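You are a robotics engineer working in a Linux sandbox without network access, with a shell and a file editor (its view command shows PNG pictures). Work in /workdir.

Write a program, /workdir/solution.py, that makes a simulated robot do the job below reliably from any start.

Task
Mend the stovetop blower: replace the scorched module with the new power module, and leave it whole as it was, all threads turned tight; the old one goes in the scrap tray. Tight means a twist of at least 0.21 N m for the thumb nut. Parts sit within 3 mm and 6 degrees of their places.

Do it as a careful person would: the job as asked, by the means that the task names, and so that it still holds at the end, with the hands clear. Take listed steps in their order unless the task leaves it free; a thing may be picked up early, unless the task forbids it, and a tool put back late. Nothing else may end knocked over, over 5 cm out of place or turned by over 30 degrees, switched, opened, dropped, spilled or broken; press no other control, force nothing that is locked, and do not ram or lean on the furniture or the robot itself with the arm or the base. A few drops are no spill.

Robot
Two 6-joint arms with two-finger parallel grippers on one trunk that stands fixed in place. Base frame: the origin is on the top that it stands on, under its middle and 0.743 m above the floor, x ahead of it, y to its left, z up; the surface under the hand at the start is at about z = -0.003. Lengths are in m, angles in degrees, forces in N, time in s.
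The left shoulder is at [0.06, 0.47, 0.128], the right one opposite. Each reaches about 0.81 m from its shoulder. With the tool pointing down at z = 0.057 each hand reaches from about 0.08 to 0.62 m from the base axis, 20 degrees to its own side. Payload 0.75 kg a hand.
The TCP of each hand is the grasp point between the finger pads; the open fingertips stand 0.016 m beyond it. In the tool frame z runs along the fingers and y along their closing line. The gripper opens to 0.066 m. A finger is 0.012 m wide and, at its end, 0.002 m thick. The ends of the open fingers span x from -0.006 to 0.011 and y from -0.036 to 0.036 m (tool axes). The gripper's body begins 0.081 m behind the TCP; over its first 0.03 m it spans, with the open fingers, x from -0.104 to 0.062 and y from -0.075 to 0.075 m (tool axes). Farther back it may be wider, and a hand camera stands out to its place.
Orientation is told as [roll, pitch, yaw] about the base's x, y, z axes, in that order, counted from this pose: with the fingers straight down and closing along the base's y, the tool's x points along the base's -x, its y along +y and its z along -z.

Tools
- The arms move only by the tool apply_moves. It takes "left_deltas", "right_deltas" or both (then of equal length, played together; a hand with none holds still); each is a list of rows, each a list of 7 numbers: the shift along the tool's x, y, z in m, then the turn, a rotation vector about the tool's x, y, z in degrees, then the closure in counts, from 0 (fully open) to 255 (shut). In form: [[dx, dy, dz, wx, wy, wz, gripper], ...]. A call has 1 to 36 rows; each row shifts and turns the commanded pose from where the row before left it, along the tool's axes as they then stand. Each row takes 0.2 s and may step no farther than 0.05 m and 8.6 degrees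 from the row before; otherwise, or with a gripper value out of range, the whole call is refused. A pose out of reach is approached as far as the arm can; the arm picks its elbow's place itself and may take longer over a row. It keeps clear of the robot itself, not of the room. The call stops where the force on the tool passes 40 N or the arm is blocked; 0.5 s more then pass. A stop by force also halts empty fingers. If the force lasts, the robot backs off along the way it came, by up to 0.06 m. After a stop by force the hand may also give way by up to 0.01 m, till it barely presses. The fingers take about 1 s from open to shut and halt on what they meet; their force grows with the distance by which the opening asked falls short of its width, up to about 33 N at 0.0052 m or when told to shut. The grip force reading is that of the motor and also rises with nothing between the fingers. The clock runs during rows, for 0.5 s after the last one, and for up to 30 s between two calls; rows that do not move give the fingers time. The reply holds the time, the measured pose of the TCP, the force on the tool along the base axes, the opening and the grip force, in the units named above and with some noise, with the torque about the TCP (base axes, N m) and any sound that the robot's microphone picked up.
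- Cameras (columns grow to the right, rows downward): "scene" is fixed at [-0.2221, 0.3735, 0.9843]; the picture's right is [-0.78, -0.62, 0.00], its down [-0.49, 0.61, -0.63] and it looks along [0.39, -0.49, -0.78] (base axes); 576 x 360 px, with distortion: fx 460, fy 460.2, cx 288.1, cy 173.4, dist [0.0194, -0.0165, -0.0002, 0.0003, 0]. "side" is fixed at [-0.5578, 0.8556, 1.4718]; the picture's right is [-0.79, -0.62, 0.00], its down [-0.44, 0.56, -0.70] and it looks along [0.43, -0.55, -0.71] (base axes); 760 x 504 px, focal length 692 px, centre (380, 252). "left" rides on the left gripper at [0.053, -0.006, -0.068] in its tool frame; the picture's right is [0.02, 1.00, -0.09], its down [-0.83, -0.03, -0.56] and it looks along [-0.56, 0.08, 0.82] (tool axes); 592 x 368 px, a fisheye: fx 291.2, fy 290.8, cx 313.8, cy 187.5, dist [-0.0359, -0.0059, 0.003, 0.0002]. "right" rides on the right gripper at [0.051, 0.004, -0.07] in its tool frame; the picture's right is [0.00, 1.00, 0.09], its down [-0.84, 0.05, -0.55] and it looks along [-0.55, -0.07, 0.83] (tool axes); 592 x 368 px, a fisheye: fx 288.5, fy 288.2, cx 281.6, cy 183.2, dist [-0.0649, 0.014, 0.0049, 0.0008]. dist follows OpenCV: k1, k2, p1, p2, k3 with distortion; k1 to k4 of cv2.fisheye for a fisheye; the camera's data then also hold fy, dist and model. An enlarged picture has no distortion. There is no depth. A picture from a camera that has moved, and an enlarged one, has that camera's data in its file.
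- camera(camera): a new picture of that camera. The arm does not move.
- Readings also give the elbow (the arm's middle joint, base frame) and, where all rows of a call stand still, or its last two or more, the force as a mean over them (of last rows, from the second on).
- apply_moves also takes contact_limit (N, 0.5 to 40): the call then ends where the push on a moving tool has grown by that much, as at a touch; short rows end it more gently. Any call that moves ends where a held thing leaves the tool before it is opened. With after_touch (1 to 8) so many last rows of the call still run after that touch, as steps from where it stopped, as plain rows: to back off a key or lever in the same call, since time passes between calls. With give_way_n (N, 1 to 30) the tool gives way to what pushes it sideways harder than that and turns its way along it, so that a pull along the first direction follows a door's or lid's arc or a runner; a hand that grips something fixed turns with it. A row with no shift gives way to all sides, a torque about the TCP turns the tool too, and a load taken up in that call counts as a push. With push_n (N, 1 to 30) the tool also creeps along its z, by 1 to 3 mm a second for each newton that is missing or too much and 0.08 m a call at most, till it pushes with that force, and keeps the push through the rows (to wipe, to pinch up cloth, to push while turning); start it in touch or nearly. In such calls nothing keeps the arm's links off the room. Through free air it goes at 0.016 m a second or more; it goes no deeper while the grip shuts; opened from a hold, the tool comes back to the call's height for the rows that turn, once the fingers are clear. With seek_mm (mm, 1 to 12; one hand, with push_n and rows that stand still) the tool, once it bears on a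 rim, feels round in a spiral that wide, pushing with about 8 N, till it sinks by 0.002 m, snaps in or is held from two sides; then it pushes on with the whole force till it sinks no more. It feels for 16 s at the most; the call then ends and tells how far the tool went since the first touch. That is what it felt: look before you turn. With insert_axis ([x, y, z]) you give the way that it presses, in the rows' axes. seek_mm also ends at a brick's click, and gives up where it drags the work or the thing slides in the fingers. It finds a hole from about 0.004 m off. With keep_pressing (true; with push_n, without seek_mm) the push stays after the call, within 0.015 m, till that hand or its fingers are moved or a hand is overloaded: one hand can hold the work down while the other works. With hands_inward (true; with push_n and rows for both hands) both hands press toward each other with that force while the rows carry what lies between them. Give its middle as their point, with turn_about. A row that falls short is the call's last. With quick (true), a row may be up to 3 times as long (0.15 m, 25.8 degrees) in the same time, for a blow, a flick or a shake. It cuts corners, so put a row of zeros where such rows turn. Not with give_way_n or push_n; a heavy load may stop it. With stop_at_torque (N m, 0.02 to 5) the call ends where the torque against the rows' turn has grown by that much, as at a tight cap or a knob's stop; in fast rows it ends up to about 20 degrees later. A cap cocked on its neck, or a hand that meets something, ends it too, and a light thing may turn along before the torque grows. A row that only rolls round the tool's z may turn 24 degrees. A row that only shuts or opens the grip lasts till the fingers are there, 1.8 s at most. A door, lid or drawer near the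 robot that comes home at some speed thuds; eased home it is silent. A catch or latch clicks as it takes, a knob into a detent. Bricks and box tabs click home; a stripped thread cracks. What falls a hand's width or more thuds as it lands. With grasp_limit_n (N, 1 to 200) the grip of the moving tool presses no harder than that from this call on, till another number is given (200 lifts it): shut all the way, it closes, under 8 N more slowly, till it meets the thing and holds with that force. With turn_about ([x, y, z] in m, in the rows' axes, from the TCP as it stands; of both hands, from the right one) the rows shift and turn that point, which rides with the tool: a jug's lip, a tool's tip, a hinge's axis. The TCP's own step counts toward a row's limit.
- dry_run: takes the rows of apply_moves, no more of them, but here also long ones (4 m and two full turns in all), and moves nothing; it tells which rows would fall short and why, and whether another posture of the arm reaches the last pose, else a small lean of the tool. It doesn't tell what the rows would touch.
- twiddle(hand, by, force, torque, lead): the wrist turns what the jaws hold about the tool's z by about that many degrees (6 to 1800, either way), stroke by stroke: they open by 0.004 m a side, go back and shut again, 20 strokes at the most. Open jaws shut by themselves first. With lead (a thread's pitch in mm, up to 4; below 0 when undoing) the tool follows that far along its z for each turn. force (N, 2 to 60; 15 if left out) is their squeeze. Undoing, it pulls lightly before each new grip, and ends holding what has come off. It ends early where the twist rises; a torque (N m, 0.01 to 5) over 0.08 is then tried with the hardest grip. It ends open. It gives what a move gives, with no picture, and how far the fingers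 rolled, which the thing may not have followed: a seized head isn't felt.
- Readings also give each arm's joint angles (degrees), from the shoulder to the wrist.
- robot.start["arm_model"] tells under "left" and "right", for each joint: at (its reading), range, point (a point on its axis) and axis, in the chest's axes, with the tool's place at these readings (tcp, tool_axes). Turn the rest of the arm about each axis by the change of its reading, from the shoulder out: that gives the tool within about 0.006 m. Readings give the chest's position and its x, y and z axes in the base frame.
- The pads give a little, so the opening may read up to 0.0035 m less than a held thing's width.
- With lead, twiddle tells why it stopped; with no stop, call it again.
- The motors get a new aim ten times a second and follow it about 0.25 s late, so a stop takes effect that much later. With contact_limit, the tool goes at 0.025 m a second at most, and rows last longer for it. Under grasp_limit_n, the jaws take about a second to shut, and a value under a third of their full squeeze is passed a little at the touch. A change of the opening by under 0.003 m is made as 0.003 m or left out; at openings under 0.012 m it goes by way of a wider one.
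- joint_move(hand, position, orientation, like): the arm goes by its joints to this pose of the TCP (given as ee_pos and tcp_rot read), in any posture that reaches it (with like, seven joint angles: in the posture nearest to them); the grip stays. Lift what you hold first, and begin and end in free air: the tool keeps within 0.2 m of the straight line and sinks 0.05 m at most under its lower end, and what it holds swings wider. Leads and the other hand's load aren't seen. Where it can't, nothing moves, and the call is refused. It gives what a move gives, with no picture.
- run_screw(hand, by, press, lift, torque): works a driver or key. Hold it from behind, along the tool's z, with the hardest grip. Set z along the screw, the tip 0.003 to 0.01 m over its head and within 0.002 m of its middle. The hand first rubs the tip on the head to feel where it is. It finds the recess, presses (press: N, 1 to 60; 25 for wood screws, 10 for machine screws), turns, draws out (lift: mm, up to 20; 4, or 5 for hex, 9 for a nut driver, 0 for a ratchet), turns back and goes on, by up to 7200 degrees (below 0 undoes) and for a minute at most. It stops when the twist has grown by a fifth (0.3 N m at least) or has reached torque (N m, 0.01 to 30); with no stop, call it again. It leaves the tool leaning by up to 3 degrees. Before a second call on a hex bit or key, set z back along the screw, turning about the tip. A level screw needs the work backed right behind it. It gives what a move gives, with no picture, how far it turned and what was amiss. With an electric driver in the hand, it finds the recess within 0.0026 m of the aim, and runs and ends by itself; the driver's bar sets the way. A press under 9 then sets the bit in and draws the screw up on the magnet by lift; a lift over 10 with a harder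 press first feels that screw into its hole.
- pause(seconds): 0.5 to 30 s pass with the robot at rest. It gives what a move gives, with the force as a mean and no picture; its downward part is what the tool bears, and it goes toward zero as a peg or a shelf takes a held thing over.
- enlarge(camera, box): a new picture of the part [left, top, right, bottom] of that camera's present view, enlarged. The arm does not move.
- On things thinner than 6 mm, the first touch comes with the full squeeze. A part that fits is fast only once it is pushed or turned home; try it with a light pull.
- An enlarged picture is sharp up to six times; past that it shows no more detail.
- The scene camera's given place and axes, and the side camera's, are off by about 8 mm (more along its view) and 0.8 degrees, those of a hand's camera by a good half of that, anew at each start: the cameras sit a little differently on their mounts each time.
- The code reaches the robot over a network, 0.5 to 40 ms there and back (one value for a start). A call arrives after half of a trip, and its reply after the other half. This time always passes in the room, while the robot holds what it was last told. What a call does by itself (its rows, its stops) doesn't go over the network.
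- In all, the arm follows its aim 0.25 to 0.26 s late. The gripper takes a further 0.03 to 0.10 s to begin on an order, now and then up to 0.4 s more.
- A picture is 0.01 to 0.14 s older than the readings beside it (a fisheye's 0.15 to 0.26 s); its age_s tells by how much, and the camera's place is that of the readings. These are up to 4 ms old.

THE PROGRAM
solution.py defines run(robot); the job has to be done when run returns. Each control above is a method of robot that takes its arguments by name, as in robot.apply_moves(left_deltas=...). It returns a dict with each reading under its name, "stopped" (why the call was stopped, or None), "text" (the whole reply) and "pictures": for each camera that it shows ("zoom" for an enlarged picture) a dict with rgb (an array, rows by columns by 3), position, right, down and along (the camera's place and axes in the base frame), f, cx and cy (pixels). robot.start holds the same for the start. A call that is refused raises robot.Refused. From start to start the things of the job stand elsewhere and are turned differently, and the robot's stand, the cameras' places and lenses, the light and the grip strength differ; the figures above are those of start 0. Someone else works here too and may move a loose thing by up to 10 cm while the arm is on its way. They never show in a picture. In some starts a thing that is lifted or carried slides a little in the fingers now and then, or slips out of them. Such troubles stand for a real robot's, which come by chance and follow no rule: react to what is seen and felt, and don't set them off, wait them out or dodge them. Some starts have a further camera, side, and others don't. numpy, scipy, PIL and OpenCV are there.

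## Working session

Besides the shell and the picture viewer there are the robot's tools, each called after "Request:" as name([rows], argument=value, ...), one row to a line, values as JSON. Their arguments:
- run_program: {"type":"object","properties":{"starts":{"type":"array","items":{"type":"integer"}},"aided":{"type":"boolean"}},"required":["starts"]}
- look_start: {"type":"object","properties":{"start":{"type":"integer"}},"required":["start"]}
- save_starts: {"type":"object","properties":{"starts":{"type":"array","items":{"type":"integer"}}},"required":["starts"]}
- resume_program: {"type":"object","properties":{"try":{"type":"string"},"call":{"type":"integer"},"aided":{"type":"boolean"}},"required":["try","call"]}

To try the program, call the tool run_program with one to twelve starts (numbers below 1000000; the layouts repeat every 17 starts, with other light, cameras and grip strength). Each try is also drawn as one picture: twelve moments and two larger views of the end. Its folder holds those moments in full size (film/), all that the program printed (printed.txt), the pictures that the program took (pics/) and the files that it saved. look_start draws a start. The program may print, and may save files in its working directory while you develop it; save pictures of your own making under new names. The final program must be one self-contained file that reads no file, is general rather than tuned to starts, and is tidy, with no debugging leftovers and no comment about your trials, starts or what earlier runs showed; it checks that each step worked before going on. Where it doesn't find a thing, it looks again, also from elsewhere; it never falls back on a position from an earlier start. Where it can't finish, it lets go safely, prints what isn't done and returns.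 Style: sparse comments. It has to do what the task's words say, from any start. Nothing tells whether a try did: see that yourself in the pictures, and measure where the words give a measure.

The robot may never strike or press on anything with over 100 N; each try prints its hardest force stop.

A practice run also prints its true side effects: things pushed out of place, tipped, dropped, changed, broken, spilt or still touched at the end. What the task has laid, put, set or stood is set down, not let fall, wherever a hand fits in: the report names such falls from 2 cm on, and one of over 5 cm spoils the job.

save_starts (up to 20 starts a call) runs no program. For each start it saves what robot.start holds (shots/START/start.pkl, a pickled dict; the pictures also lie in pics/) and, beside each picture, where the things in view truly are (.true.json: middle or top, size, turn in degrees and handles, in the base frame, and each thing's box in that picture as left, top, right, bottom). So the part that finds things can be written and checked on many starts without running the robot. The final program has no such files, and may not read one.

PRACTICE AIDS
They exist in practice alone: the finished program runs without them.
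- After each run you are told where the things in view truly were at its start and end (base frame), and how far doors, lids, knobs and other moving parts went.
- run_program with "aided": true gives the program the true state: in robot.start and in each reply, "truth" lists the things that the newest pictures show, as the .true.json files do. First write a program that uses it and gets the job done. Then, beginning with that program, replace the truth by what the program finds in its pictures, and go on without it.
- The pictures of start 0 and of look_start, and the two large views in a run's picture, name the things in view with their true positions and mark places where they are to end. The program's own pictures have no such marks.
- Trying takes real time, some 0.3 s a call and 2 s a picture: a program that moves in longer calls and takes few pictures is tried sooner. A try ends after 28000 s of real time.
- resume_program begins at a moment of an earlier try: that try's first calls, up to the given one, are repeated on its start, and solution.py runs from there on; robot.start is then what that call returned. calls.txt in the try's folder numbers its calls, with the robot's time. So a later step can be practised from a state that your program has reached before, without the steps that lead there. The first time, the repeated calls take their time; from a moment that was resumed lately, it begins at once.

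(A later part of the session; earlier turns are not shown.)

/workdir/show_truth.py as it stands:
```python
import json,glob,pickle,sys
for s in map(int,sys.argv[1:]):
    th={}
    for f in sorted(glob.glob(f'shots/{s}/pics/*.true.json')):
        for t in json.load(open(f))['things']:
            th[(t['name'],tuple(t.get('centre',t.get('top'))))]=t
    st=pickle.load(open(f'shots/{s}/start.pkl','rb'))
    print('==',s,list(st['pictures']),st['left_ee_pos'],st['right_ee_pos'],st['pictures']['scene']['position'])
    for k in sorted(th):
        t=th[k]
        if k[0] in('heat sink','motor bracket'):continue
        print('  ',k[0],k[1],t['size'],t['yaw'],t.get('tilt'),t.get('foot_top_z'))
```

Request:
run_program(starts=[8], aided=true)

```text
start 8: the program ran to its end; ended at 0 s after 6 calls; force stops 0; side effects: none; picture: runs/002_start8/film.png
truly, at the start (base frame, m): blower foot middle [0.132, 0.002, 0.068], turned -72.0 degrees; power module middle [0.04, -0.147, -0.004], turned -155.0 degrees; copper plate middle [0.132, 0.002, 0.084], turned -72.0 degrees; heat sink middle [0.132, 0.002, 0.107], turned -72.0 degrees; motor bracket middle [0.12, -0.002, 0.145], turned -72.0 degrees; propeller middle [0.092, -0.012, 0.15], turned -72.0 degrees; thumb nut middle [0.117, 0.049, 0.141], turned 54.0 degrees; thumb nut middle [0.148, -0.046, 0.142], turned 105.0 degrees; scorched module middle [0.132, 0.002, 0.074], turned -72.0 degrees; scrap top [0.22, -0.119, -0.006], turned 24.0 degrees; leaflet middle [0.362, 0.297, 0.133], turned -78.0 degrees; scrap tray middle [0.22, -0.119, 0.002], turned 24.0 degrees
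truly, at the end (base frame, m): blower foot middle [0.132, 0.002, 0.068], turned -72.0 degrees; power module middle [0.04, -0.147, -0.004], turned -155.0 degrees; copper plate middle [0.132, 0.002, 0.084], turned -72.0 degrees; heat sink middle [0.132, 0.002, 0.107], turned -72.0 degrees; motor bracket middle [0.12, -0.002, 0.145], turned -72.0 degrees; propeller middle [0.092, -0.012, 0.15], turned -72.0 degrees; thumb nut middle [0.117, 0.049, 0.141], turned 54.0 degrees; thumb nut middle [0.148, -0.046, 0.142], turned 105.0 degrees; scorched module middle [0.132, 0.002, 0.074], turned -72.0 degrees; scrap top [0.22, -0.119, -0.006], turned 24.0 degrees; leaflet middle [0.362, 0.297, 0.133], turned -78.0 degrees; scrap tray middle [0.22, -0.119, 0.002], turned 24.0 degrees
: 0, 'foot_top_z': [0.088, 0.125]}, {'name': 'motor bracket', 'centre': [0.12, -0.002, 0.145], 'size': [0.119, 0.039, 0.058], 'yaw': -72.0, 'tilt': 90, 'foot_top_z': [0.125, 0.164]}, {'name': 'propeller', 'centre': [0.092, -0.012, 0.15], 'size': [0.139, 0.139, 0.025], 'yaw': -72.0, 'tilt': 90, 'foot_top_z': [0.081, 0.22]}, {'name': 'thumb nut', 'centre': [0.117, 0.049, 0.141], 'size': [0.026, 0.026, 0.015], 'yaw': 54.0, 'tilt': 0, 'foot_top_z': [0.134, 0.149]}, {'name': 'thumb nut', 'centre': [0.148, -0.046, 0.142], 'size': [0.026, 0.026, 0.015], 'yaw': 105.0, 'tilt': 0, 'foot_top_z': [0.135, 0.15]}, {'name': 'scorched module', 'centre': [0.132, 0.002, 0.074], 'size': [0.04, 0.04, 0.012], 'yaw': -72.0, 'tilt': 0, 'foot_top_z': [0.068, 0.08]}, {'name': 'scrap', 'top': [0.22, -0.119, -0.006], 'size': [0.118, 0.089], 'yaw': 24.0}, {'name': 'leaflet', 'centre': [0.362, 0.297, 0.133], 'size': [0.453, 0.208, 0.286], 'yaw': -78.0, 'tilt': 0, 'foot_top_z': [-0.01, 0.276]}, {'name': 'scrap tray', 'centre':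 [0.22, -0.119, 0.002], 'size': [0.123, 0.095, 0.024], 'yaw': 24.0, 'tilt': 0, 'foot_top_z': [-0.01, 0.014]}]
scene blower foot {'position': array([-0.3007, -0.5057,  0.6317]), 'right': array([ 0.7689, -0.6394,  0.    ]), 'down': array([-0.3687, -0.4433, -0.8171]), 'along': array([ 0.5224,  0.6282, -0.5765]), 'f': 1309.9, 'cx': 277.3, 'cy': 67.0, 'age_s': 0.065} (358, 576, 3)
scene power module {'position': array([-0.3007, -0.5057,  0.6317]), 'right': array([ 0.7689, -0.6394,  0.    ]), 'down': array([-0.3687, -0.4433, -0.8171]), 'along': array([ 0.5224,  0.6282, -0.5765]), 'f': 2830.6, 'cx': 172.9, 'cy': -675.4, 'age_s': 0.095} (358, 576, 3)
scene leaflet {'position': array([-0.3007, -0.5057,  0.6317]), 'right': array([ 0.7689, -0.6394,  0.    ]), 'down': array([-0.3687, -0.4433, -0.8171]), 'along': array([ 0.5224,  0.6282, -0.5765]), 'f': 1023.0, 'cx': 292.7, 'cy': 353.7, 'age_s': 0.069} (358, 576, 3)
side blower foot {'position': array([-0.0637,  0.4136,  0.9835]), 'right': array([-0.9427, -0.3335,  0.    ]), 'down': array([-0.2827,  0.7991, -0.5306]), 'along': array([ 0.177 , -0.5002, -0.8476]), 'f': 2140.8, 'cx': 480.5, 'cy': 40.2, 'age_s': 0.044} (504, 760, 3)
side power module {'position': array([-0.0637,  0.4136,  0.9835]), 'right': array([-0.9427, -0.3335,  0.    ]), 'down': array([-0.2827,  0.7991, -0.5306]), 'along': array([ 0.177 , -0.5002, -0.8476]), 'f': 5720.5, 'cx': -66.2, 'cy': 24.8, 'age_s': 0.084} (504, 760, 3)
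606 is not a number from 0 to 504
```

```bash
cd /workdir; ls runs/ runs/002_start8 runs/002_start8/*/; cat runs/002_start8/calls.txt; cat > mont.py <<'E'
import sys
from PIL import Image
def mont(files,out,cols=3,scale=1.0):
    ims=[Image.open(f).convert('RGB') for f in files]
    ims=[i.resize((int(i.width*scale),int(i.height*scale)),Image.LANCZOS) for i in ims]
    w=max(i.width for i in ims);h=max(i.height for i in ims)
    rows=(len(ims)+cols-1)//cols
    m=Image.new('RGB',(w*min(cols,len(ims)),h*rows))
    for k,i in enumerate(ims): m.paste(i,(w*(k%cols),h*(k//cols)))
    m.save(out)
if __name__=='__main__':
    mont(sys.argv[3:],'pics/m.png',int(sys.argv[1]),float(sys.argv[2]))
E
python3 mont.py 2 1.2 $(ls runs/002_start8/pics/*zoom*.png | head -4)
```

```text
runs/:
002_start8

runs/002_start8:
calls.txt
film
film.png
pics
printed.txt
solution.py

runs/002_start8/film/:
00_0s.png
01_0s.png
02_0s.png
03_0s.png
04_0s.png
05_0s.png
06_0s.png
07_0s.png
08_0s.png
09_0s.png
10_0s.png
11_0s.png

runs/002_start8/pics/:
000_left.json
000_left.png
000_right.json
000_right.png
000_scene.json
000_scene.png
000_side.json
000_side.png
001_zoom.json
001_zoom.png
002_zoom.json
002_zoom.png
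003_zoom.json
003_zoom.png
004_zoom.json
004_zoom.png
005_zoom.json
005_zoom.png
1 0.1 s enlarge
2 0.1 s enlarge
3 0.1 s enlarge
4 0.2 s enlarge
5 0.2 s enlarge
```

View /workdir/pics/m.png

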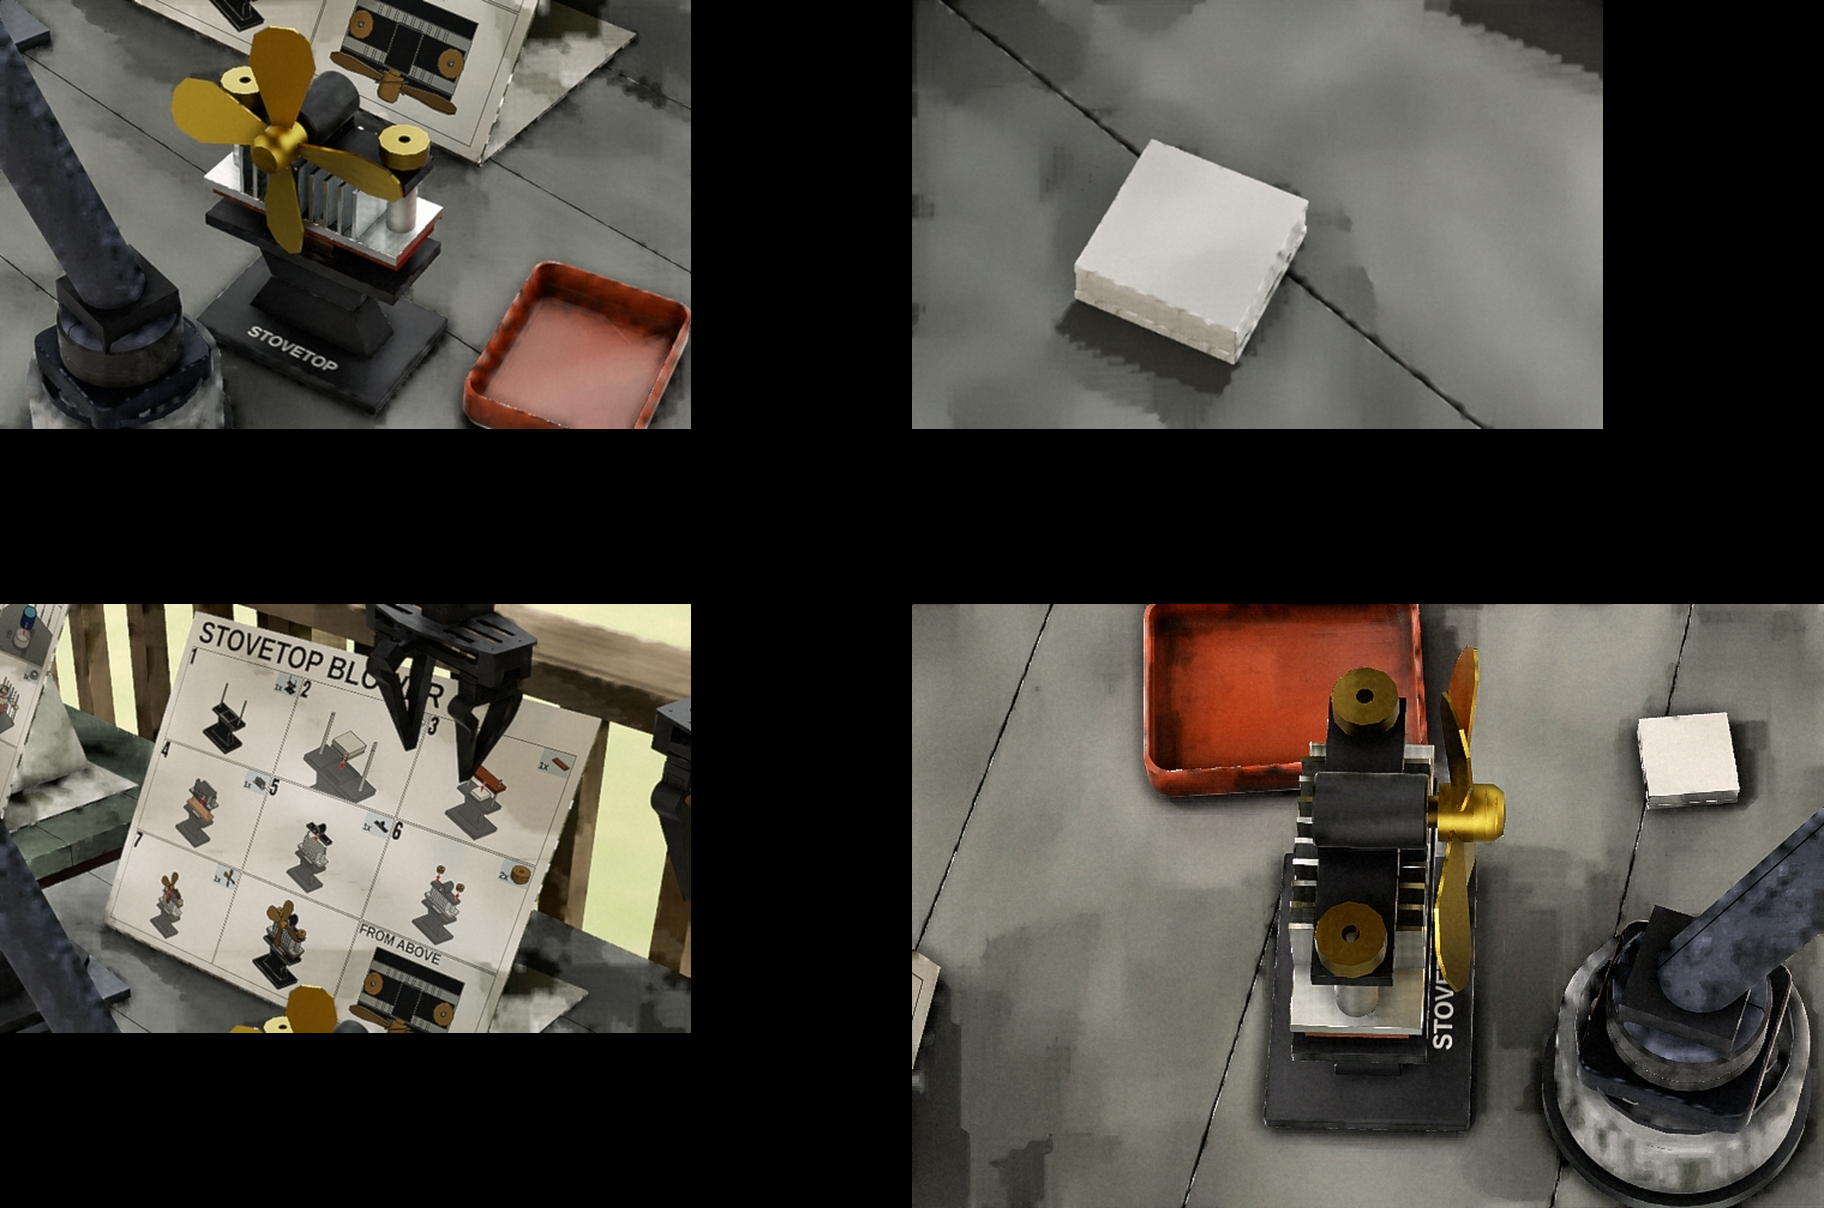

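```bash
cd /workdir; cat > solution.py <<'E'
import numpy as np
def run(robot):
    s=robot.start
    p=s['pictures']['scene']
    def conv(u,v):
        u/=1.2;v=(v-604)/1.2
        return p['cx']+(u-292.7)/1023*p['f'],p['cy']+(v-353.7)/1023*p['f']
    for u,v in [(228,718),(345,755),(490,795),(205,808),(318,850),(450,897),(175,897),(283,942),(410,990)]:
        a,b=conv(u,v)
        robot.enlarge(camera='scene',box=[int(a-32),int(b-20),int(a+32),int(b+20)])
E
```

```text
(no output)
```

Request:
run_program(starts=[8], aided=true)

```text
start 8: the program ran to its end; ended at 0 s after 9 calls; force stops 0; side effects: none; picture: runs/003_start8/film.png
truly, at the start (base frame, m): blower foot middle [0.132, 0.002, 0.068], turned -72.0 degrees; power module middle [0.04, -0.147, -0.004], turned -155.0 degrees; copper plate middle [0.132, 0.002, 0.084], turned -72.0 degrees; heat sink middle [0.132, 0.002, 0.107], turned -72.0 degrees; motor bracket middle [0.12, -0.002, 0.145], turned -72.0 degrees; propeller middle [0.092, -0.012, 0.15], turned -72.0 degrees; thumb nut middle [0.117, 0.049, 0.141], turned 54.0 degrees; thumb nut middle [0.148, -0.046, 0.142], turned 105.0 degrees; scorched module middle [0.132, 0.002, 0.074], turned -72.0 degrees; scrap top [0.22, -0.119, -0.006], turned 24.0 degrees; leaflet middle [0.362, 0.297, 0.133], turned -78.0 degrees; scrap tray middle [0.22, -0.119, 0.002], turned 24.0 degrees
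truly, at the end (base frame, m): blower foot middle [0.132, 0.002, 0.068], turned -72.0 degrees; power module middle [0.04, -0.147, -0.004], turned -155.0 degrees; copper plate middle [0.132, 0.002, 0.084], turned -72.0 degrees; heat sink middle [0.132, 0.002, 0.107], turned -72.0 degrees; motor bracket middle [0.12, -0.002, 0.145], turned -72.0 degrees; propeller middle [0.092, -0.012, 0.15], turned -72.0 degrees; thumb nut middle [0.117, 0.049, 0.141], turned 54.0 degrees; thumb nut middle [0.148, -0.046, 0.142], turned 105.0 degrees; scorched module middle [0.132, 0.002, 0.074], turned -72.0 degrees; scrap top [0.22, -0.119, -0.006], turned 24.0 degrees; leaflet middle [0.362, 0.297, 0.133], turned -78.0 degrees; scrap tray middle [0.22, -0.119, 0.002], turned 24.0 degrees
```

```bash
cd /workdir; python3 mont.py 3 1 $(ls runs/003_start8/pics/*zoom*.png)
```

```text
(no output)
```

View /workdir/pics/m.png

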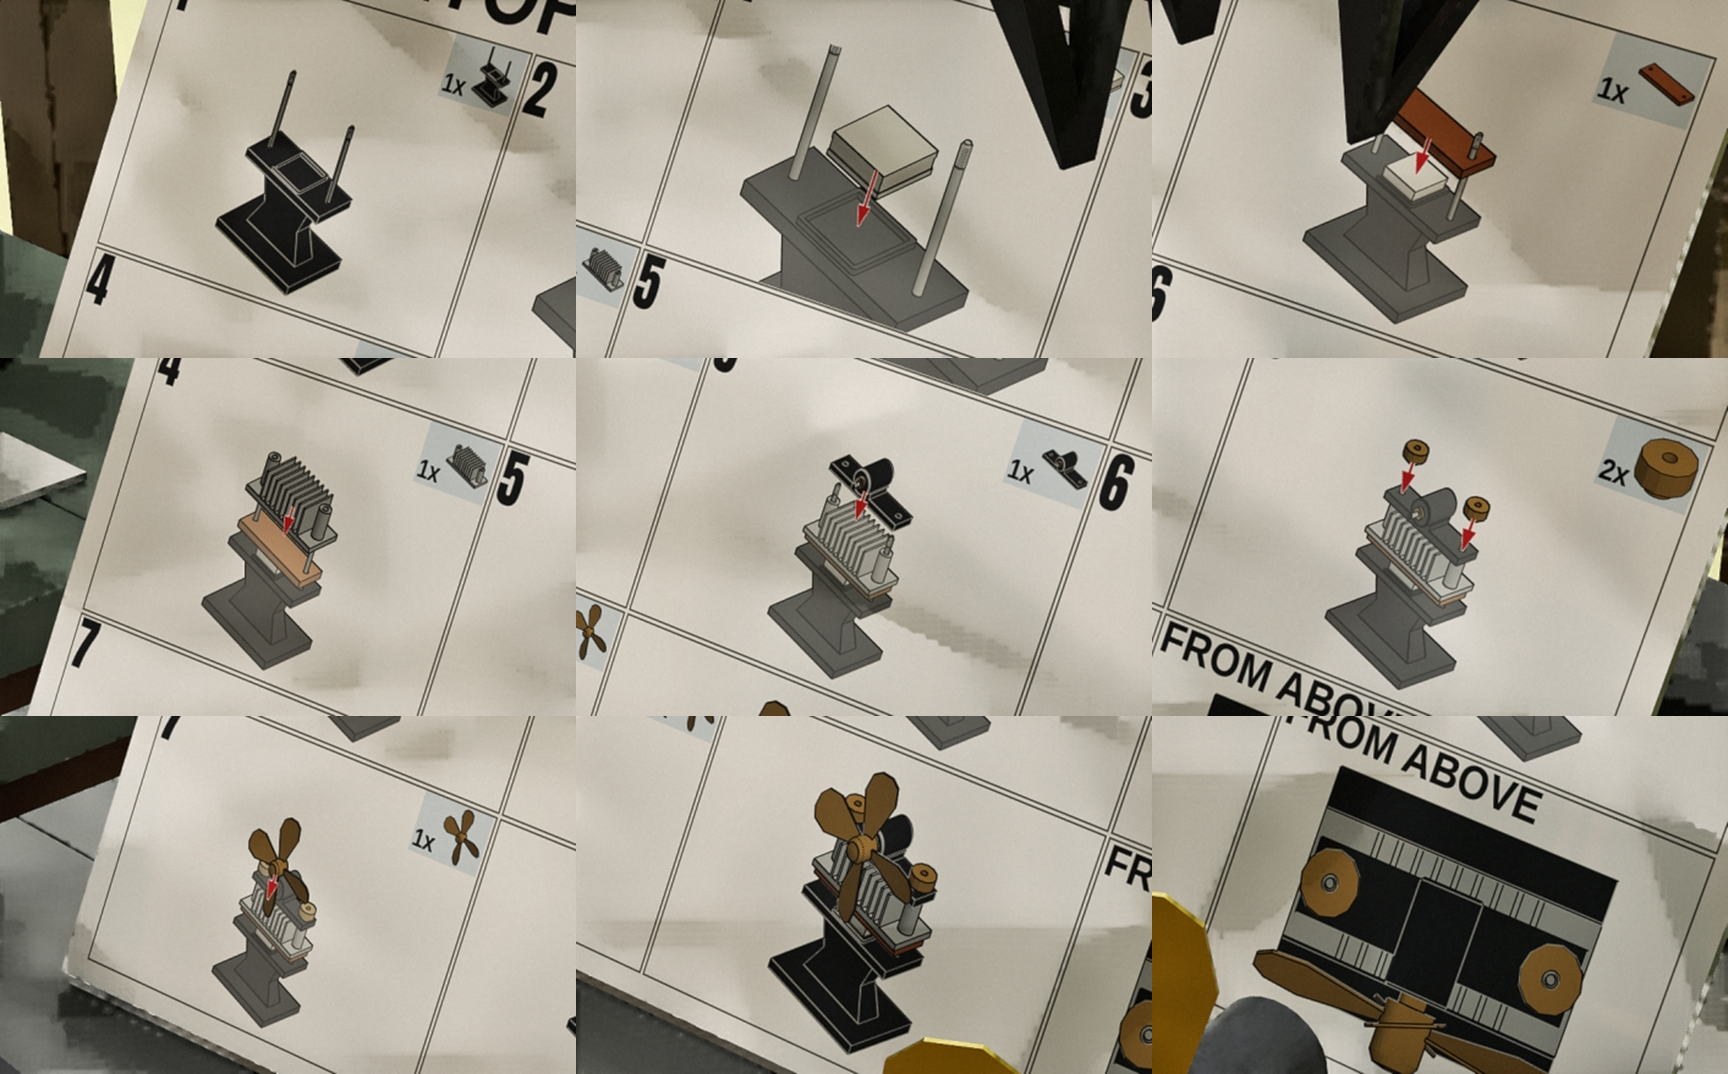

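```bash
mkdir -p /workdir/dev; cd /workdir
cat > dev/base0.py <<'E'
import numpy as np, pickle
from scipy.spatial.transform import Rotation as Rot
DOWN=np.diag([-1.,1.,-1.])
def rot_of(rpy): return Rot.from_euler('xyz',rpy,degrees=True).as_matrix()@DOWN
def rpy_of(R): return Rot.from_matrix(R@DOWN).as_euler('xyz',degrees=True)
def rv(R): return Rot.from_matrix(R).as_rotvec()
def mat(w): return Rot.from_rotvec(w).as_matrix()
LOG=[]
class Arm:
    def __init__(s,robot,side):
        s.robot=robot;s.side=side;s.take(robot.start);s.cp=s.p.copy();s.cR=s.R.copy();s.grip=0
    def take(s,r):
        s.r=r;k=s.side
        s.p=np.array(r[k+'_ee_pos']);s.R=rot_of(r[k+'_tcp_rot']);s.q=np.array(r[k+'_joint angles']);s.F=np.array(r[k+'_force']);s.gap=r[k+'_finger_gap']
    def rows(s,p,R,step=0.03,turn=8,n=None):
        w=rv(s.cR.T@R)
        n=n or max(1,int(np.ceil(max(np.linalg.norm(p-s.cp)/step,np.degrees(np.linalg.norm(w))/turn))))
        out=[];d=(p-s.cp)/n
        for i in range(n):
            out.append([*map(float,s.cR.T@d),*map(float,np.degrees(w/n)),s.grip]);s.cR=s.cR@mat(w/n)
        s.cp=np.array(p,float)
        return out
    def play(s,rows,tag='',**kw):
        for i in range(0,len(rows),36):
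            r=s.robot.apply_moves(**{s.side+'_deltas':rows[i:i+36]},**kw);s.take(r)
            LOG.append(dict(tag=tag,cp=s.cp.copy(),cR=s.cR.copy(),r={k:v for k,v in r.items() if k!='pictures'}))
        print(tag,'t',r['clock'],'cmd',(s.cp*1000).round(1),'err',((s.p-s.cp)*1000).round(1),np.degrees(rv(s.R@s.cR.T)).round(1),'F',s.F,'q',s.q[[0,1,3,4,5,6]],r['stopped'] or '')
        return r
    def go(s,p,R,tag='',step=0.03,**kw): return s.play(s.rows(np.array(p,float),R,step),tag,**kw)
E
cat dev/base0.py > solution.py; cat >> solution.py <<'E'
def run(robot):
    np.set_printoptions(suppress=True,linewidth=200)
    a=Arm(robot,'left')
    R=rot_of([0,0,0])
    r=a.go([0.2,0.15,0.30],R,'go')
    print(r['text']); print(list(r), list(r['pictures']))
    for i in range(2): a.go(a.cp,R,'still')
    for ax in range(3):
        for sg in (1,-1):
            for i in range(6):
                d=np.zeros(3);d[ax]=0.001*sg
                a.go(a.cp+d,R,f'ax{ax}')
    pickle.dump(LOG,open('log.pkl','wb'))
E
```

```text
(no output)
```

Request:
run_program(starts=[0], aided=true)

```text
start 0: the program ran to its end; ended at 29 s after 39 calls; force stops 0; side effects: none; picture: runs/004_start0/film.png
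truly, at the start (base frame, m): blower foot middle [0.129, 0.068, 0.077], turned -10.0 degrees; power module middle [0.099, -0.051, 0.003], turned -172.0 degrees; heat sink middle [0.129, 0.068, 0.117], turned -10.0 degrees; motor bracket middle [0.126, 0.055, 0.156], turned -10.0 degrees; propeller middle [0.121, 0.025, 0.162], turned -10.0 degrees; thumb nut middle [0.078, 0.077, 0.152], turned -10.0 degrees; thumb nut middle [0.179, 0.059, 0.153], turned 65.0 degrees; scorched module middle [0.129, 0.068, 0.083], turned -10.0 degrees; scrap top [0.069, -0.234, 0.0], turned 6.0 degrees; leaflet middle [0.449, 0.2, 0.136], turned -81.0 degrees
truly, at the end (base frame, m): blower foot middle [0.129, 0.068, 0.077], turned -10.0 degrees; power module middle [0.099, -0.051, 0.003], turned -172.0 degrees; heat sink middle [0.129, 0.068, 0.117], turned -10.0 degrees; motor bracket middle [0.126, 0.055, 0.156], turned -10.0 degrees; propeller middle [0.121, 0.025, 0.162], turned -10.0 degrees; thumb nut middle [0.078, 0.077, 0.152], turned -10.0 degrees; thumb nut middle [0.179, 0.059, 0.153], turned 65.0 degrees; scorched module middle [0.129, 0.068, 0.083], turned -10.0 degrees; scrap top [0.069, -0.234, 0.0], turned 6.0 degrees; leaflet middle [0.449, 0.2, 0.136], turned -81.0 degrees
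0.5  77.1  -0.1 103.9  66.1] 
ax1 t 16.1 cmd [200. 156. 300.] err [-0.3 -3.3 -2.2] [ 0.6  0.1 -0.1] F [ 3.9 -8.7  7.9] q [ 66.3  -0.5  77.2  -0.1 103.9  66.1] 
ax1 t 16.9 cmd [200. 155. 300.] err [-0.3 -2.3 -2.2] [ 0.6  0.1 -0.1] F [ 3.1 -8.9  8. ] q [ 66.3  -0.5  77.3  -0.1 103.9  66.1] 
ax1 t 17.6 cmd [200. 154. 300.] err [-0.2 -1.5 -2.2] [ 0.5  0.1 -0.1] F [ 2.5 -7.8  5.4] q [ 66.3  -0.5  77.2  -0.1 103.8  66.1] 
ax1 t 18.3 cmd [200. 153. 300.] err [-0.2 -0.5 -2.2] [ 0.5  0.1 -0.1] F [ 0.6 -1.6  1.4] q [ 66.3  -0.5  77.2  -0.1 103.8  66.1] 
ax1 t 19.1 cmd [200. 152. 300.] err [-0.2  0.5 -2.2] [ 0.5  0.1 -0.1] F [ 1.1 -1.2  1.6] q [ 66.3  -0.5  77.2  -0.1 103.8  66.1] 
ax1 t 19.8 cmd [200. 151. 300.] err [-0.2  1.5 -2.2] [ 0.5  0.1 -0.1] F [-2.7  7.5 -6. ] q [ 66.3  -0.5  77.2  -0.1 103.8  66.1] 
ax1 t 20.5 cmd [200. 150. 300.] err [-0.2  2.5 -2.2] [ 0.5  0.1 -0.1] F [-1.9  6.4 -6.4] q [ 66.3  -0.5  77.2  -0.1 103.8  66.1] 
ax2 t 21.2 cmd [200. 150. 301.] err [-0.4  1.3 -1. ] [ 0.2 -0.1 -0.2] F [-3.2  8.9 -9.7] q [ 66.4  -0.5  76.8  -0.1 103.8  66.2] 
ax2 t 22.0 cmd [200. 150. 302.] err [-0.5  1.3 -0.7] [ 0.1 -0.1 -0.2] F [-3.1  9.3 -9.4] q [ 66.4  -0.5  76.5  -0.1 104.1  66.2] 
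ax2 t 22.7 cmd [200. 150. 303.] err [-0.7  1.6 -1.2] [ 0.1 -0.1 -0.2] F [-1.8  8.8 -9.1] q [ 66.4  -0.5  76.4  -0.1 104.2  66.2] 
ax2 t 23.4 cmd [200. 150. 304.] err [-0.7  1.6 -2.1] [ 0.1 -0.1 -0.2] F [-2.9  9.6 -8.9] q [ 66.4  -0.5  76.4  -0.1 104.2  66.2] 
ax2 t 24.2 cmd [200. 150. 305.] err [-0.4  1.6  0.1] [-0.1 -0.2 -0.2] F [-5.1  9.5 -9.8] q [ 66.4  -0.5  75.8  -0.1 104.5  66.2] 
ax2 t 24.9 cmd [200. 150. 306.] err [-0.7  1.8  0. ] [-0.1 -0.2 -0.2] F [-2.6  9.8 -9. ] q [ 66.4  -0.5  75.6  -0.1 104.8  66.2] 
ax2 t 25.6 cmd [200. 150. 305.] err [-0.6  1.7  1.5] [-0.2 -0.2 -0.2] F [-3.5 10.4 -8.7] q [ 66.4  -0.5  75.5  -0.1 104.8  66.2] 
ax2 t 26.4 cmd [200. 150. 304.] err [-0.5  1.7  2.5] [-0.2 -0.2 -0.2] F [-2.5  9.8 -7.8] q [ 66.4  -0.5  75.5  -0.1 104.8  66.2] 
ax2 t 27.1 cmd [200. 150. 303.] err [-0.6  1.7  3.5] [-0.2 -0.2 -0.2] F [-1.9  5.2 -3.5] q [ 66.4  -0.5  75.5  -0.1 104.8  66.2] 
ax2 t 27.9 cmd [200. 150. 302.] err [-0.4  1.4  4.4] [-0.3 -0.2 -0.2] F [ 2.1 -1.4  4.3] q [ 66.4  -0.5  75.5  -0.1 104.7  66.2] 
ax2 t 28.6 cmd [200. 150. 301.] err [-0.6  0.8  3.2] [-0.3 -0.2 -0.2] F [ 2.6 -3.7  6.3] q [ 66.5  -0.5  75.9  -0.1 104.3  66.2] 
ax2 t 29.3 cmd [200. 150. 300.] err [-0.6  0.5  3.4] [-0.2 -0.2 -0.2] F [ 1.4 -4.   6.5] q [ 66.5  -0.5  76.1  -0.1 104.1  66.2]
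```

```bash
cd /workdir; cat runs/004*/printed.txt | cut -c1-400; ls runs/004*/pics | wc -l
```

```text
go t 1.4 cmd [200. 150. 300.] err [1.5 3.4 6. ] [-0.7 -0.4 -0.1] F [ 0.2 -0.3  5.6] q [ 66.   -1.   76.2   0.  104.1  65.8] 
clock: 1.4
left_ee_pos: [0.2015, 0.1534, 0.306]
left_tcp_rot: [-0.7, -0.4, -0.1]
left_force: [0.2, -0.3, 5.6]
left_moment: [0.24, 0.13, -0.04]
left_finger_gap: 0.066
left_gripper_force: 0.0
left_joint angles: [66.0, -1.0, 0.0, 76.2, 0.0, 104.1, 65.8]
left_elbow: [0.0818, 0.4211, 0.429]
right_ee_pos: [0.3002, -0.47, 0.3261]
right_tcp_rot: [0.0, 0.3, 0.0]
right_force: [-1.4, -1.0, -2.2]
right_moment: [0.02, 0.03, 0.03]
right_finger_gap: 0.066
right_gripper_force: 0.1
right_joint angles: [0.0, -19.4, 0.0, 90.9, 0.0, 108.8, 0.0]
right_elbow: [0.017, -0.47, 0.4312]
left joints allow a turn about the tool's z of: [240.0, -100.0]
chest position: [-0.0001, 0.0001, 0.1281]
chest axes: [[1.0, 0.0, 0.0], [0.0, 1.0, 0.0], [0.0, 0.0, 1.0]]
['stopped', 'text', 'clock', 'left_ee_pos', 'left_tcp_rot', 'left_force', 'left_moment', 'left_finger_gap', 'left_gripper_force', 'left_joint angles', 'left_elbow', 'right_ee_pos', 'right_tcp_rot', 'right_force', 'right_moment', 'right_finger_gap', 'right_gripper_force', 'right_joint angles', 'right_elbow', "left joints allow a turn about the tool's z of", 'chest position', 'chest axes', 'truth', 
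still t 2.1 cmd [200. 150. 300.] err [0.5 2.8 5.6] [-0.6 -0.4 -0.1] F [ 0.5 -1.5  5.9] q [ 66.1  -1.   76.3  -0.1 104.   65.9] 
still t 2.8 cmd [200. 150. 300.] err [0.5 2.8 5.6] [-0.6 -0.4 -0.1] F [ 1.  -1.1  5.3] q [ 66.1  -1.   76.3  -0.1 104.   65.9] 
ax0 t 3.7 cmd [201. 150. 300.] err [-0.3  2.5  5.2] [-0.6 -0.4 -0.1] F [ 1.1 -1.1  6.3] q [ 66.1  -1.   76.3  -0.1 103.9  65.9] 
ax0 t 4.4 cmd [202. 150. 300.] err [-1.2  2.2  4.7] [-0.6 -0.4 -0.1] F [-0.4  1.2  3.3] q [ 66.1  -0.9  76.3  -0.1 103.9  65.9] 
ax0 t 5.1 cmd [203. 150. 300.] err [-2.1  1.8  3.4] [-0.4 -0.3 -0.1] F [-2.1  2.8  0.7] q [ 66.1  -0.7  76.3  -0.1 103.9  65.9] 
ax0 t 5.9 cmd [204. 150. 300.] err [-2.6  1.5  2.8] [-0.3 -0.2 -0.1] F [-3.3  7.1 -3.5] q [ 66.1  -0.6  76.3  -0.1 103.9  65.9] 
ax0 t 6.6 cmd [205. 150. 300.] err [-3.2  1.5  2.4] [-0.2 -0.2 -0.1] F [-3.8  7.5 -6. ] q [ 66.   -0.5  76.3  -0.1 103.9  65.9] 
ax0 t 7.3 cmd [206. 150. 300.] err [-3.2  2.2  2.3] [-0.2 -0.2 -0.1] F [-3.1  6.  -3.8] q [ 65.8  -0.5  76.4  -0.1 103.9  65.6] 
ax0 t 8.1 cmd [205. 150. 300.] err [-2.2  2.2  2.3] [-0.2 -0.2 -0.1] F [-3.4  7.  -5.8] q [ 65.8  -0.5  76.3  -0.1 103.9  65.6] 
ax0 t 8.8 cmd [204. 150. 300.] err [-1.3  2.1  2.3] [-0.2 -0.2 -0.2] F [-2.5  5.6 -4. ] q [ 65.9  -0.5  76.3  -0.1 103.9  65.7] 
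ax0 t 9.5 cmd [203. 150. 300.] err [-0.3  2.1  2.3] [-0.2 -0.2 -0.2] F [-1.3  6.5 -3.6] q [ 65.9  -0.5  76.3  -0.1 103.9  65.7] 
ax0 t 10.3 cmd [202. 150. 300.] err [-0.2  1.7  2.2] [-0.2 -0.2 -0.2] F [-2.4  6.6 -5.4] q [ 66.1  -0.5  76.3  -0.1 103.9  65.8] 
ax0 t 11.0 cmd [201. 150. 300.] err [-0.3  1.   2.3] [-0.2 -0.2 -0.2] F [-1.5  6.3 -5.3] q [ 66.2  -0.5  76.3  -0.1 103.9  66. ] 
ax0 t 11.7 cmd [200. 150. 300.] err [0.7 0.9 2.3] [-0.2 -0.2 -0.2] F [-0.1  2.7 -0.4] q [ 66.2  -0.5  76.3  -0.1 103.9  66. ] 
ax1 t 12.5 cmd [200. 151. 300.] err [ 0.4 -0.2  2.3] [-0.2 -0.2 -0.2] F [ 1.  -1.9  3.6] q [ 66.3  -0.5  76.3  -0.1 103.9  66.1] 
ax1 t 13.2 cmd [200. 152. 300.] err [ 0.3 -1.   1.8] [-0.1 -0.2 -0.2] F [ 3.2 -6.   5.7] q [ 66.3  -0.5  76.4  -0.1 103.9  66.1] 
ax1 t 13.9 cmd [200. 153. 300.] err [ 0.2 -2.   1.8] [-0.1 -0.2 -0.2] F [ 1.5 -5.3  6.5] q [ 66.3  -0.5  76.5  -0.1 103.9  66.1] 
ax1 t 14.7 cmd [200. 154. 300.] err [ 0.  -2.1  0.2] [ 0.2 -0.1 -0.2] F [ 2.7 -6.5  6.7] q [ 66.3  -0.5  76.8  -0.1 103.9  66.1] 
ax1 t 15.4 cmd [200. 155. 300.] err [-0.3 -2.5 -1.5] [ 0.5  0.1 -0.1] F [ 3.7 -8.5  7.5] q [ 66.3  -0.5  77.1  -0.1 103.9  66.1] 
ax1 t 16.1 cmd [200. 156. 300.] err [-0.3 -3.3 -2.2] [ 0.6  0.1 -0.1] F [ 3.9 -8.7  7.9] q [ 66.3  -0.5  77.2  -0.1 103.9  66.1] 
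ax1 t 16.9 cmd [200. 155. 300.] err [-0.3 -2.3 -2.2] [ 0.6  0.1 -0.1] F [ 3.1 -8.9  8. ] q [ 66.3  -0.5  77.3  -0.1 103.9  66.1] 
ax1 t 17.6 cmd [200. 154. 300.] err [-0.2 -1.5 -2.2] [ 0.5  0.1 -0.1] F [ 2.5 -7.8  5.4] q [ 66.3  -0.5  77.2  -0.1 103.8  66.1] 
ax1 t 18.3 cmd [200. 153. 300.] err [-0.2 -0.5 -2.2] [ 0.5  0.1 -0.1] F [ 0.6 -1.6  1.4] q [ 66.3  -0.5  77.2  -0.1 103.8  66.1] 
ax1 t 19.1 cmd [200. 152. 300.] err [-0.2  0.5 -2.2] [ 0.5  0.1 -0.1] F [ 1.1 -1.2  1.6] q [ 66.3  -0.5  77.2  -0.1 103.8  66.1] 
ax1 t 19.8 cmd [200. 151. 300.] err [-0.2  1.5 -2.2] [ 0.5  0.1 -0.1] F [-2.7  7.5 -6. ] q [ 66.3  -0.5  77.2  -0.1 103.8  66.1] 
ax1 t 20.5 cmd [200. 150. 300.] err [-0.2  2.5 -2.2] [ 0.5  0.1 -0.1] F [-1.9  6.4 -6.4] q [ 66.3  -0.5  77.2  -0.1 103.8  66.1] 
ax2 t 21.2 cmd [200. 150. 301.] err [-0.4  1.3 -1. ] [ 0.2 -0.1 -0.2] F [-3.2  8.9 -9.7] q [ 66.4  -0.5  76.8  -0.1 103.8  66.2] 
ax2 t 22.0 cmd [200. 150. 302.] err [-0.5  1.3 -0.7] [ 0.1 -0.1 -0.2] F [-3.1  9.3 -9.4] q [ 66.4  -0.5  76.5  -0.1 104.1  66.2] 
ax2 t 22.7 cmd [200. 150. 303.] err [-0.7  1.6 -1.2] [ 0.1 -0.1 -0.2] F [-1.8  8.8 -9.1] q [ 66.4  -0.5  76.4  -0.1 104.2  66.2] 
ax2 t 23.4 cmd [200. 150. 304.] err [-0.7  1.6 -2.1] [ 0.1 -0.1 -0.2] F [-2.9  9.6 -8.9] q [ 66.4  -0.5  76.4  -0.1 104.2  66.2] 
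ax2 t 24.2 cmd [200. 150. 305.] err [-0.4  1.6  0.1] [-0.1 -0.2 -0.2] F [-5.1  9.5 -9.8] q [ 66.4  -0.5  75.8  -0.1 104.5  66.2] 
ax2 t 24.9 cmd [200. 150. 306.] err [-0.7  1.8  0. ] [-0.1 -0.2 -0.2] F [-2.6  9.8 -9. ] q [ 66.4  -0.5  75.6  -0.1 104.8  66.2] 
ax2 t 25.6 cmd [200. 150. 305.] err [-0.6  1.7  1.5] [-0.2 -0.2 -0.2] F [-3.5 10.4 -8.7] q [ 66.4  -0.5  75.5  -0.1 104.8  66.2] 
ax2 t 26.4 cmd [200. 150. 304.] err [-0.5  1.7  2.5] [-0.2 -0.2 -0.2] F [-2.5  9.8 -7.8] q [ 66.4  -0.5  75.5  -0.1 104.8  66.2] 
ax2 t 27.1 cmd [200. 150. 303.] err [-0.6  1.7  3.5] [-0.2 -0.2 -0.2] F [-1.9  5.2 -3.5] q [ 66.4  -0.5  75.5  -0.1 104.8  66.2] 
ax2 t 27.9 cmd [200. 150. 302.] err [-0.4  1.4  4.4] [-0.3 -0.2 -0.2] F [ 2.1 -1.4  4.3] q [ 66.4  -0.5  75.5  -0.1 104.7  66.2] 
ax2 t 28.6 cmd [200. 150. 301.] err [-0.6  0.8  3.2] [-0.3 -0.2 -0.2] F [ 2.6 -3.7  6.3] q [ 66.5  -0.5  75.9  -0.1 104.3  66.2] 
ax2 t 29.3 cmd [200. 150. 300.] err [-0.6  0.5  3.4] [-0.2 -0.2 -0.2] F [ 1.4 -4.   6.5] q [ 66.5  -0.5  76.1  -0.1 104.1  66.2] 
8
```

```bash
cd /workdir; cat dev/base0.py > solution.py; cat >> solution.py <<'E'
def run(robot):
    np.set_printoptions(suppress=True,linewidth=200)
    a=Arm(robot,'left')
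    P=[]
    def snap(tag,zoom=None):
        r=robot.camera(camera='left') if zoom is None else robot.enlarge(camera='left',box=zoom)
        p=dict(r['pictures']['left' if zoom is None else 'zoom'])
        P.append(dict(tag=tag,pic=p,p=a.p,R=a.R,q=a.q,keys=list(r)))
    c=np.array([0.248,0.117,0.12])
    a.go([0.25,0.2,0.33],rot_of([0,0,0]),'up')
    for yaw,pitch,d,h in [(0,0,0.13,0.30),(-45,0,0.1,0.29),(-90,0,0.1,0.29),(-90,20,0.02,0.3),(-90,-20,0.17,0.27),(-90,-30,0.14,0.2),(-90,-45,0.14,0.12),(-60,-30,0.16,0.15),(-30,-20,0.18,0.15),(-60,-20,0.18,0.2),(-120,-20,0.15,0.18),(-135,0,0.1,0.28),(-160,0,0.08,0.27),(-170,10,0.03,0.27),(-120,30,-0.03,0.28),(-60,30,-0.03,0.28),(-10,30,-0.03,0.28)]:
        R=rot_of([0,pitch,yaw])
        p=[c[0]-d*np.cos(np.radians(yaw)),c[1]-d*np.sin(np.radians(yaw)),h]
        a.go(p,R,'v');a.play(a.rows(a.cp,a.cR,n=2),'s')
        snap((yaw,pitch))
        snap((yaw,pitch),[170,60,470,250])
    print(P[-1]['keys'],{k:v for k,v in P[-1]['pic'].items() if k!='rgb'},{k:v for k,v in P[-2]['pic'].items() if k!='rgb'})
    pickle.dump(P,open('pics.pkl','wb'))
    pickle.dump(LOG,open('log.pkl','wb'))
E
```

```text
(no output)
```

Request:
run_program(starts=[3], aided=true)

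```text
start 3: the program ran to its end; ended at 42 s after 69 calls; force stops 0; side effects: none; picture: runs/005_start3/film.png
truly, at the start (base frame, m): blower foot middle [0.248, 0.117, 0.078], turned -110.0 degrees; power module middle [0.112, 0.013, 0.0], turned 177.0 degrees; copper plate middle [0.248, 0.117, 0.095], turned -110.0 degrees; heat sink middle [0.248, 0.117, 0.119], turned -110.0 degrees; motor bracket middle [0.235, 0.122, 0.161], turned -110.0 degrees; propeller middle [0.205, 0.133, 0.167], turned -110.0 degrees; thumb nut middle [0.266, 0.168, 0.157], turned 0.0 degrees; thumb nut middle [0.229, 0.067, 0.156], turned -110.0 degrees; scorched module middle [0.248, 0.117, 0.084], turned -110.0 degrees; scrap top [0.051, -0.173, -0.002], turned -88.0 degrees; leaflet middle [0.466, 0.385, 0.132], turned -84.0 degrees
truly, at the end (base frame, m): blower foot middle [0.248, 0.117, 0.078], turned -110.0 degrees; power module middle [0.112, 0.013, 0.0], turned 177.0 degrees; copper plate middle [0.248, 0.117, 0.095], turned -110.0 degrees; heat sink middle [0.248, 0.117, 0.119], turned -110.0 degrees; motor bracket middle [0.235, 0.122, 0.161], turned -110.0 degrees; propeller middle [0.205, 0.133, 0.167], turned -110.0 degrees; thumb nut middle [0.266, 0.168, 0.157], turned 0.0 degrees; thumb nut middle [0.229, 0.067, 0.156], turned -110.0 degrees; scorched module middle [0.248, 0.117, 0.084], turned -110.0 degrees; scrap top [0.051, -0.173, -0.002], turned -88.0 degrees; leaflet middle [0.466, 0.385, 0.132], turned -84.0 degrees; scrap tray middle [0.051, -0.173, 0.006], turned -88.0 degrees
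23.  246.9 180. ] err [-3.1  2.9 -0.5] [-0.1 -0.2  0.1] F [-7.2  3.4 -4. ] q [ 28.7  -3.4 105.7  20.4  78.8 -95.5] 
s t 29.0 cmd [323.  246.9 180. ] err [-2.   3.1  0. ] [-0.1 -0.  -0.2] F [-8.5  2.7 -3.7] q [ 28.6  -3.2 105.4  20.4  79.  -95.8] 
v t 30.4 cmd [318.7 187.7 280. ] err [-2.6  2.5  2.4] [-0.4 -0.3  0. ] F [-6.   7.8 -8.1] q [ 47.5   4.6  73.9   0.1 101.  -87.6] 
s t 31.4 cmd [318.7 187.7 280. ] err [-2.3  2.5  2.9] [-0.3 -0.3 -0. ] F [-6.3  8.7 -7.3] q [ 47.5   4.7  73.6   0.  101.2 -87.6] 
v t 32.8 cmd [323.2 144.4 270. ] err [-0.6  3.   3. ] [-0.2 -0.2  0.4] F [-7.3  9.  -7.6] q [  50.9   12.3   65.4   -0.1  102.  -108.7] 
s t 33.7 cmd [323.2 144.4 270. ] err [-0.5  2.6  2.9] [-0.2 -0.2  0.2] F [-6.5 10.3 -8.7] q [  50.9   12.3   65.3   -0.1  102.  -108.9] 
v t 34.9 cmd [277.5 122.2 270. ] err [ 1.8 -2.4 -8.3] [1.1 0.4 0.1] F [  5.5 -10.3   3.8] q [  62.6    9.6   71.9   -9.8   96.6 -108.7] 
s t 35.8 cmd [277.5 122.2 270. ] err [ 1.7 -2.4 -8.2] [1.1 0.3 0. ] F [ 4.6 -8.3  2.4] q [  62.7    9.6   71.9   -9.9   96.6 -108.7] 
v t 37.8 cmd [233.  91. 280.] err [-0.4  2.1 -1. ] [-0.3 -0.4 -0.6] F [-3.  15.  -8.3] q [ 75.4  27.1  46.6 -26.2 125.2 -56.8] 
s t 38.7 cmd [233.  91. 280.] err [-0.6  1.9 -0.6] [-0.2 -0.5 -0.5] F [-4.1 16.7 -9. ] q [ 75.5  27.3  46.3 -26.3 125.4 -56.7] 
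v t 39.5 cmd [263.  91. 280.] err [-30.6   1.9  -0.6] [  0.1  -0.5 -60.5] F [-3.7 15.8 -8.4] q [ 75.5  27.3  46.3 -26.3 125.4 -56.7] 
s t 40.4 cmd [263.  91. 280.] err [-30.6   1.9  -0.6] [  0.1  -0.5 -60.5] F [-2.8 17.  -8.8] q [ 75.5  27.3  46.3 -26.3 125.4 -56.7] 
v t 41.2 cmd [277.5 111.8 280. ] err [-45.8 -19.2  -0.5] [   0.5   -0.7 -109.8] F [-1.3  3.8 -0.6] q [ 75.5  27.4  46.  -26.2 125.7 -56. ] 
s t 42.1 cmd [277.5 111.8 280. ] err [-45.8 -19.2  -0.5] [   0.5   -0.7 -109.8] F [-2.   8.9 -4. ] q [ 75.5  27.4  46.  -26.2 125.7 -56. ] 
['stopped', 'text', '1.56 times; it has an f, cx and cy of its own', 'truth', 'pictures'] {'position': array([0.2349, 0.1022, 0.3639]), 'right': array([ 0.8522, -0.5156,  0.0887]), 'down': array([-0.5225, -0.8476,  0.0932]), 'along': array([ 0.0271, -0.1257, -0.9917]), 'f': 438.2, 'cx': 228.2, 'cy': 367.1, 'age_s': 0.2} {'position': array([0.2349, 0.1022, 0.3639]), 'right': array([ 0.8522, -0.5156,  0.0887]), 'down': array([-0.5225, -0.8476,  0.0932]), 'along': array([ 0.0271, -0.1257, -0.9917]), 'f': 280.0, 'cx': 293.1, 'cy': 187.2, 'fy': 279.7, 'dist': array([-0.0442,  0.0103,  0.0035,  0.0007]), 'model': 'fisheye', 'age_s': 0.203}
```

```bash
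cd /workdir; python3 mont.py 4 0.75 $(ls runs/005*/pics/*left.png | tail -16)
```

```text
(no output)
```

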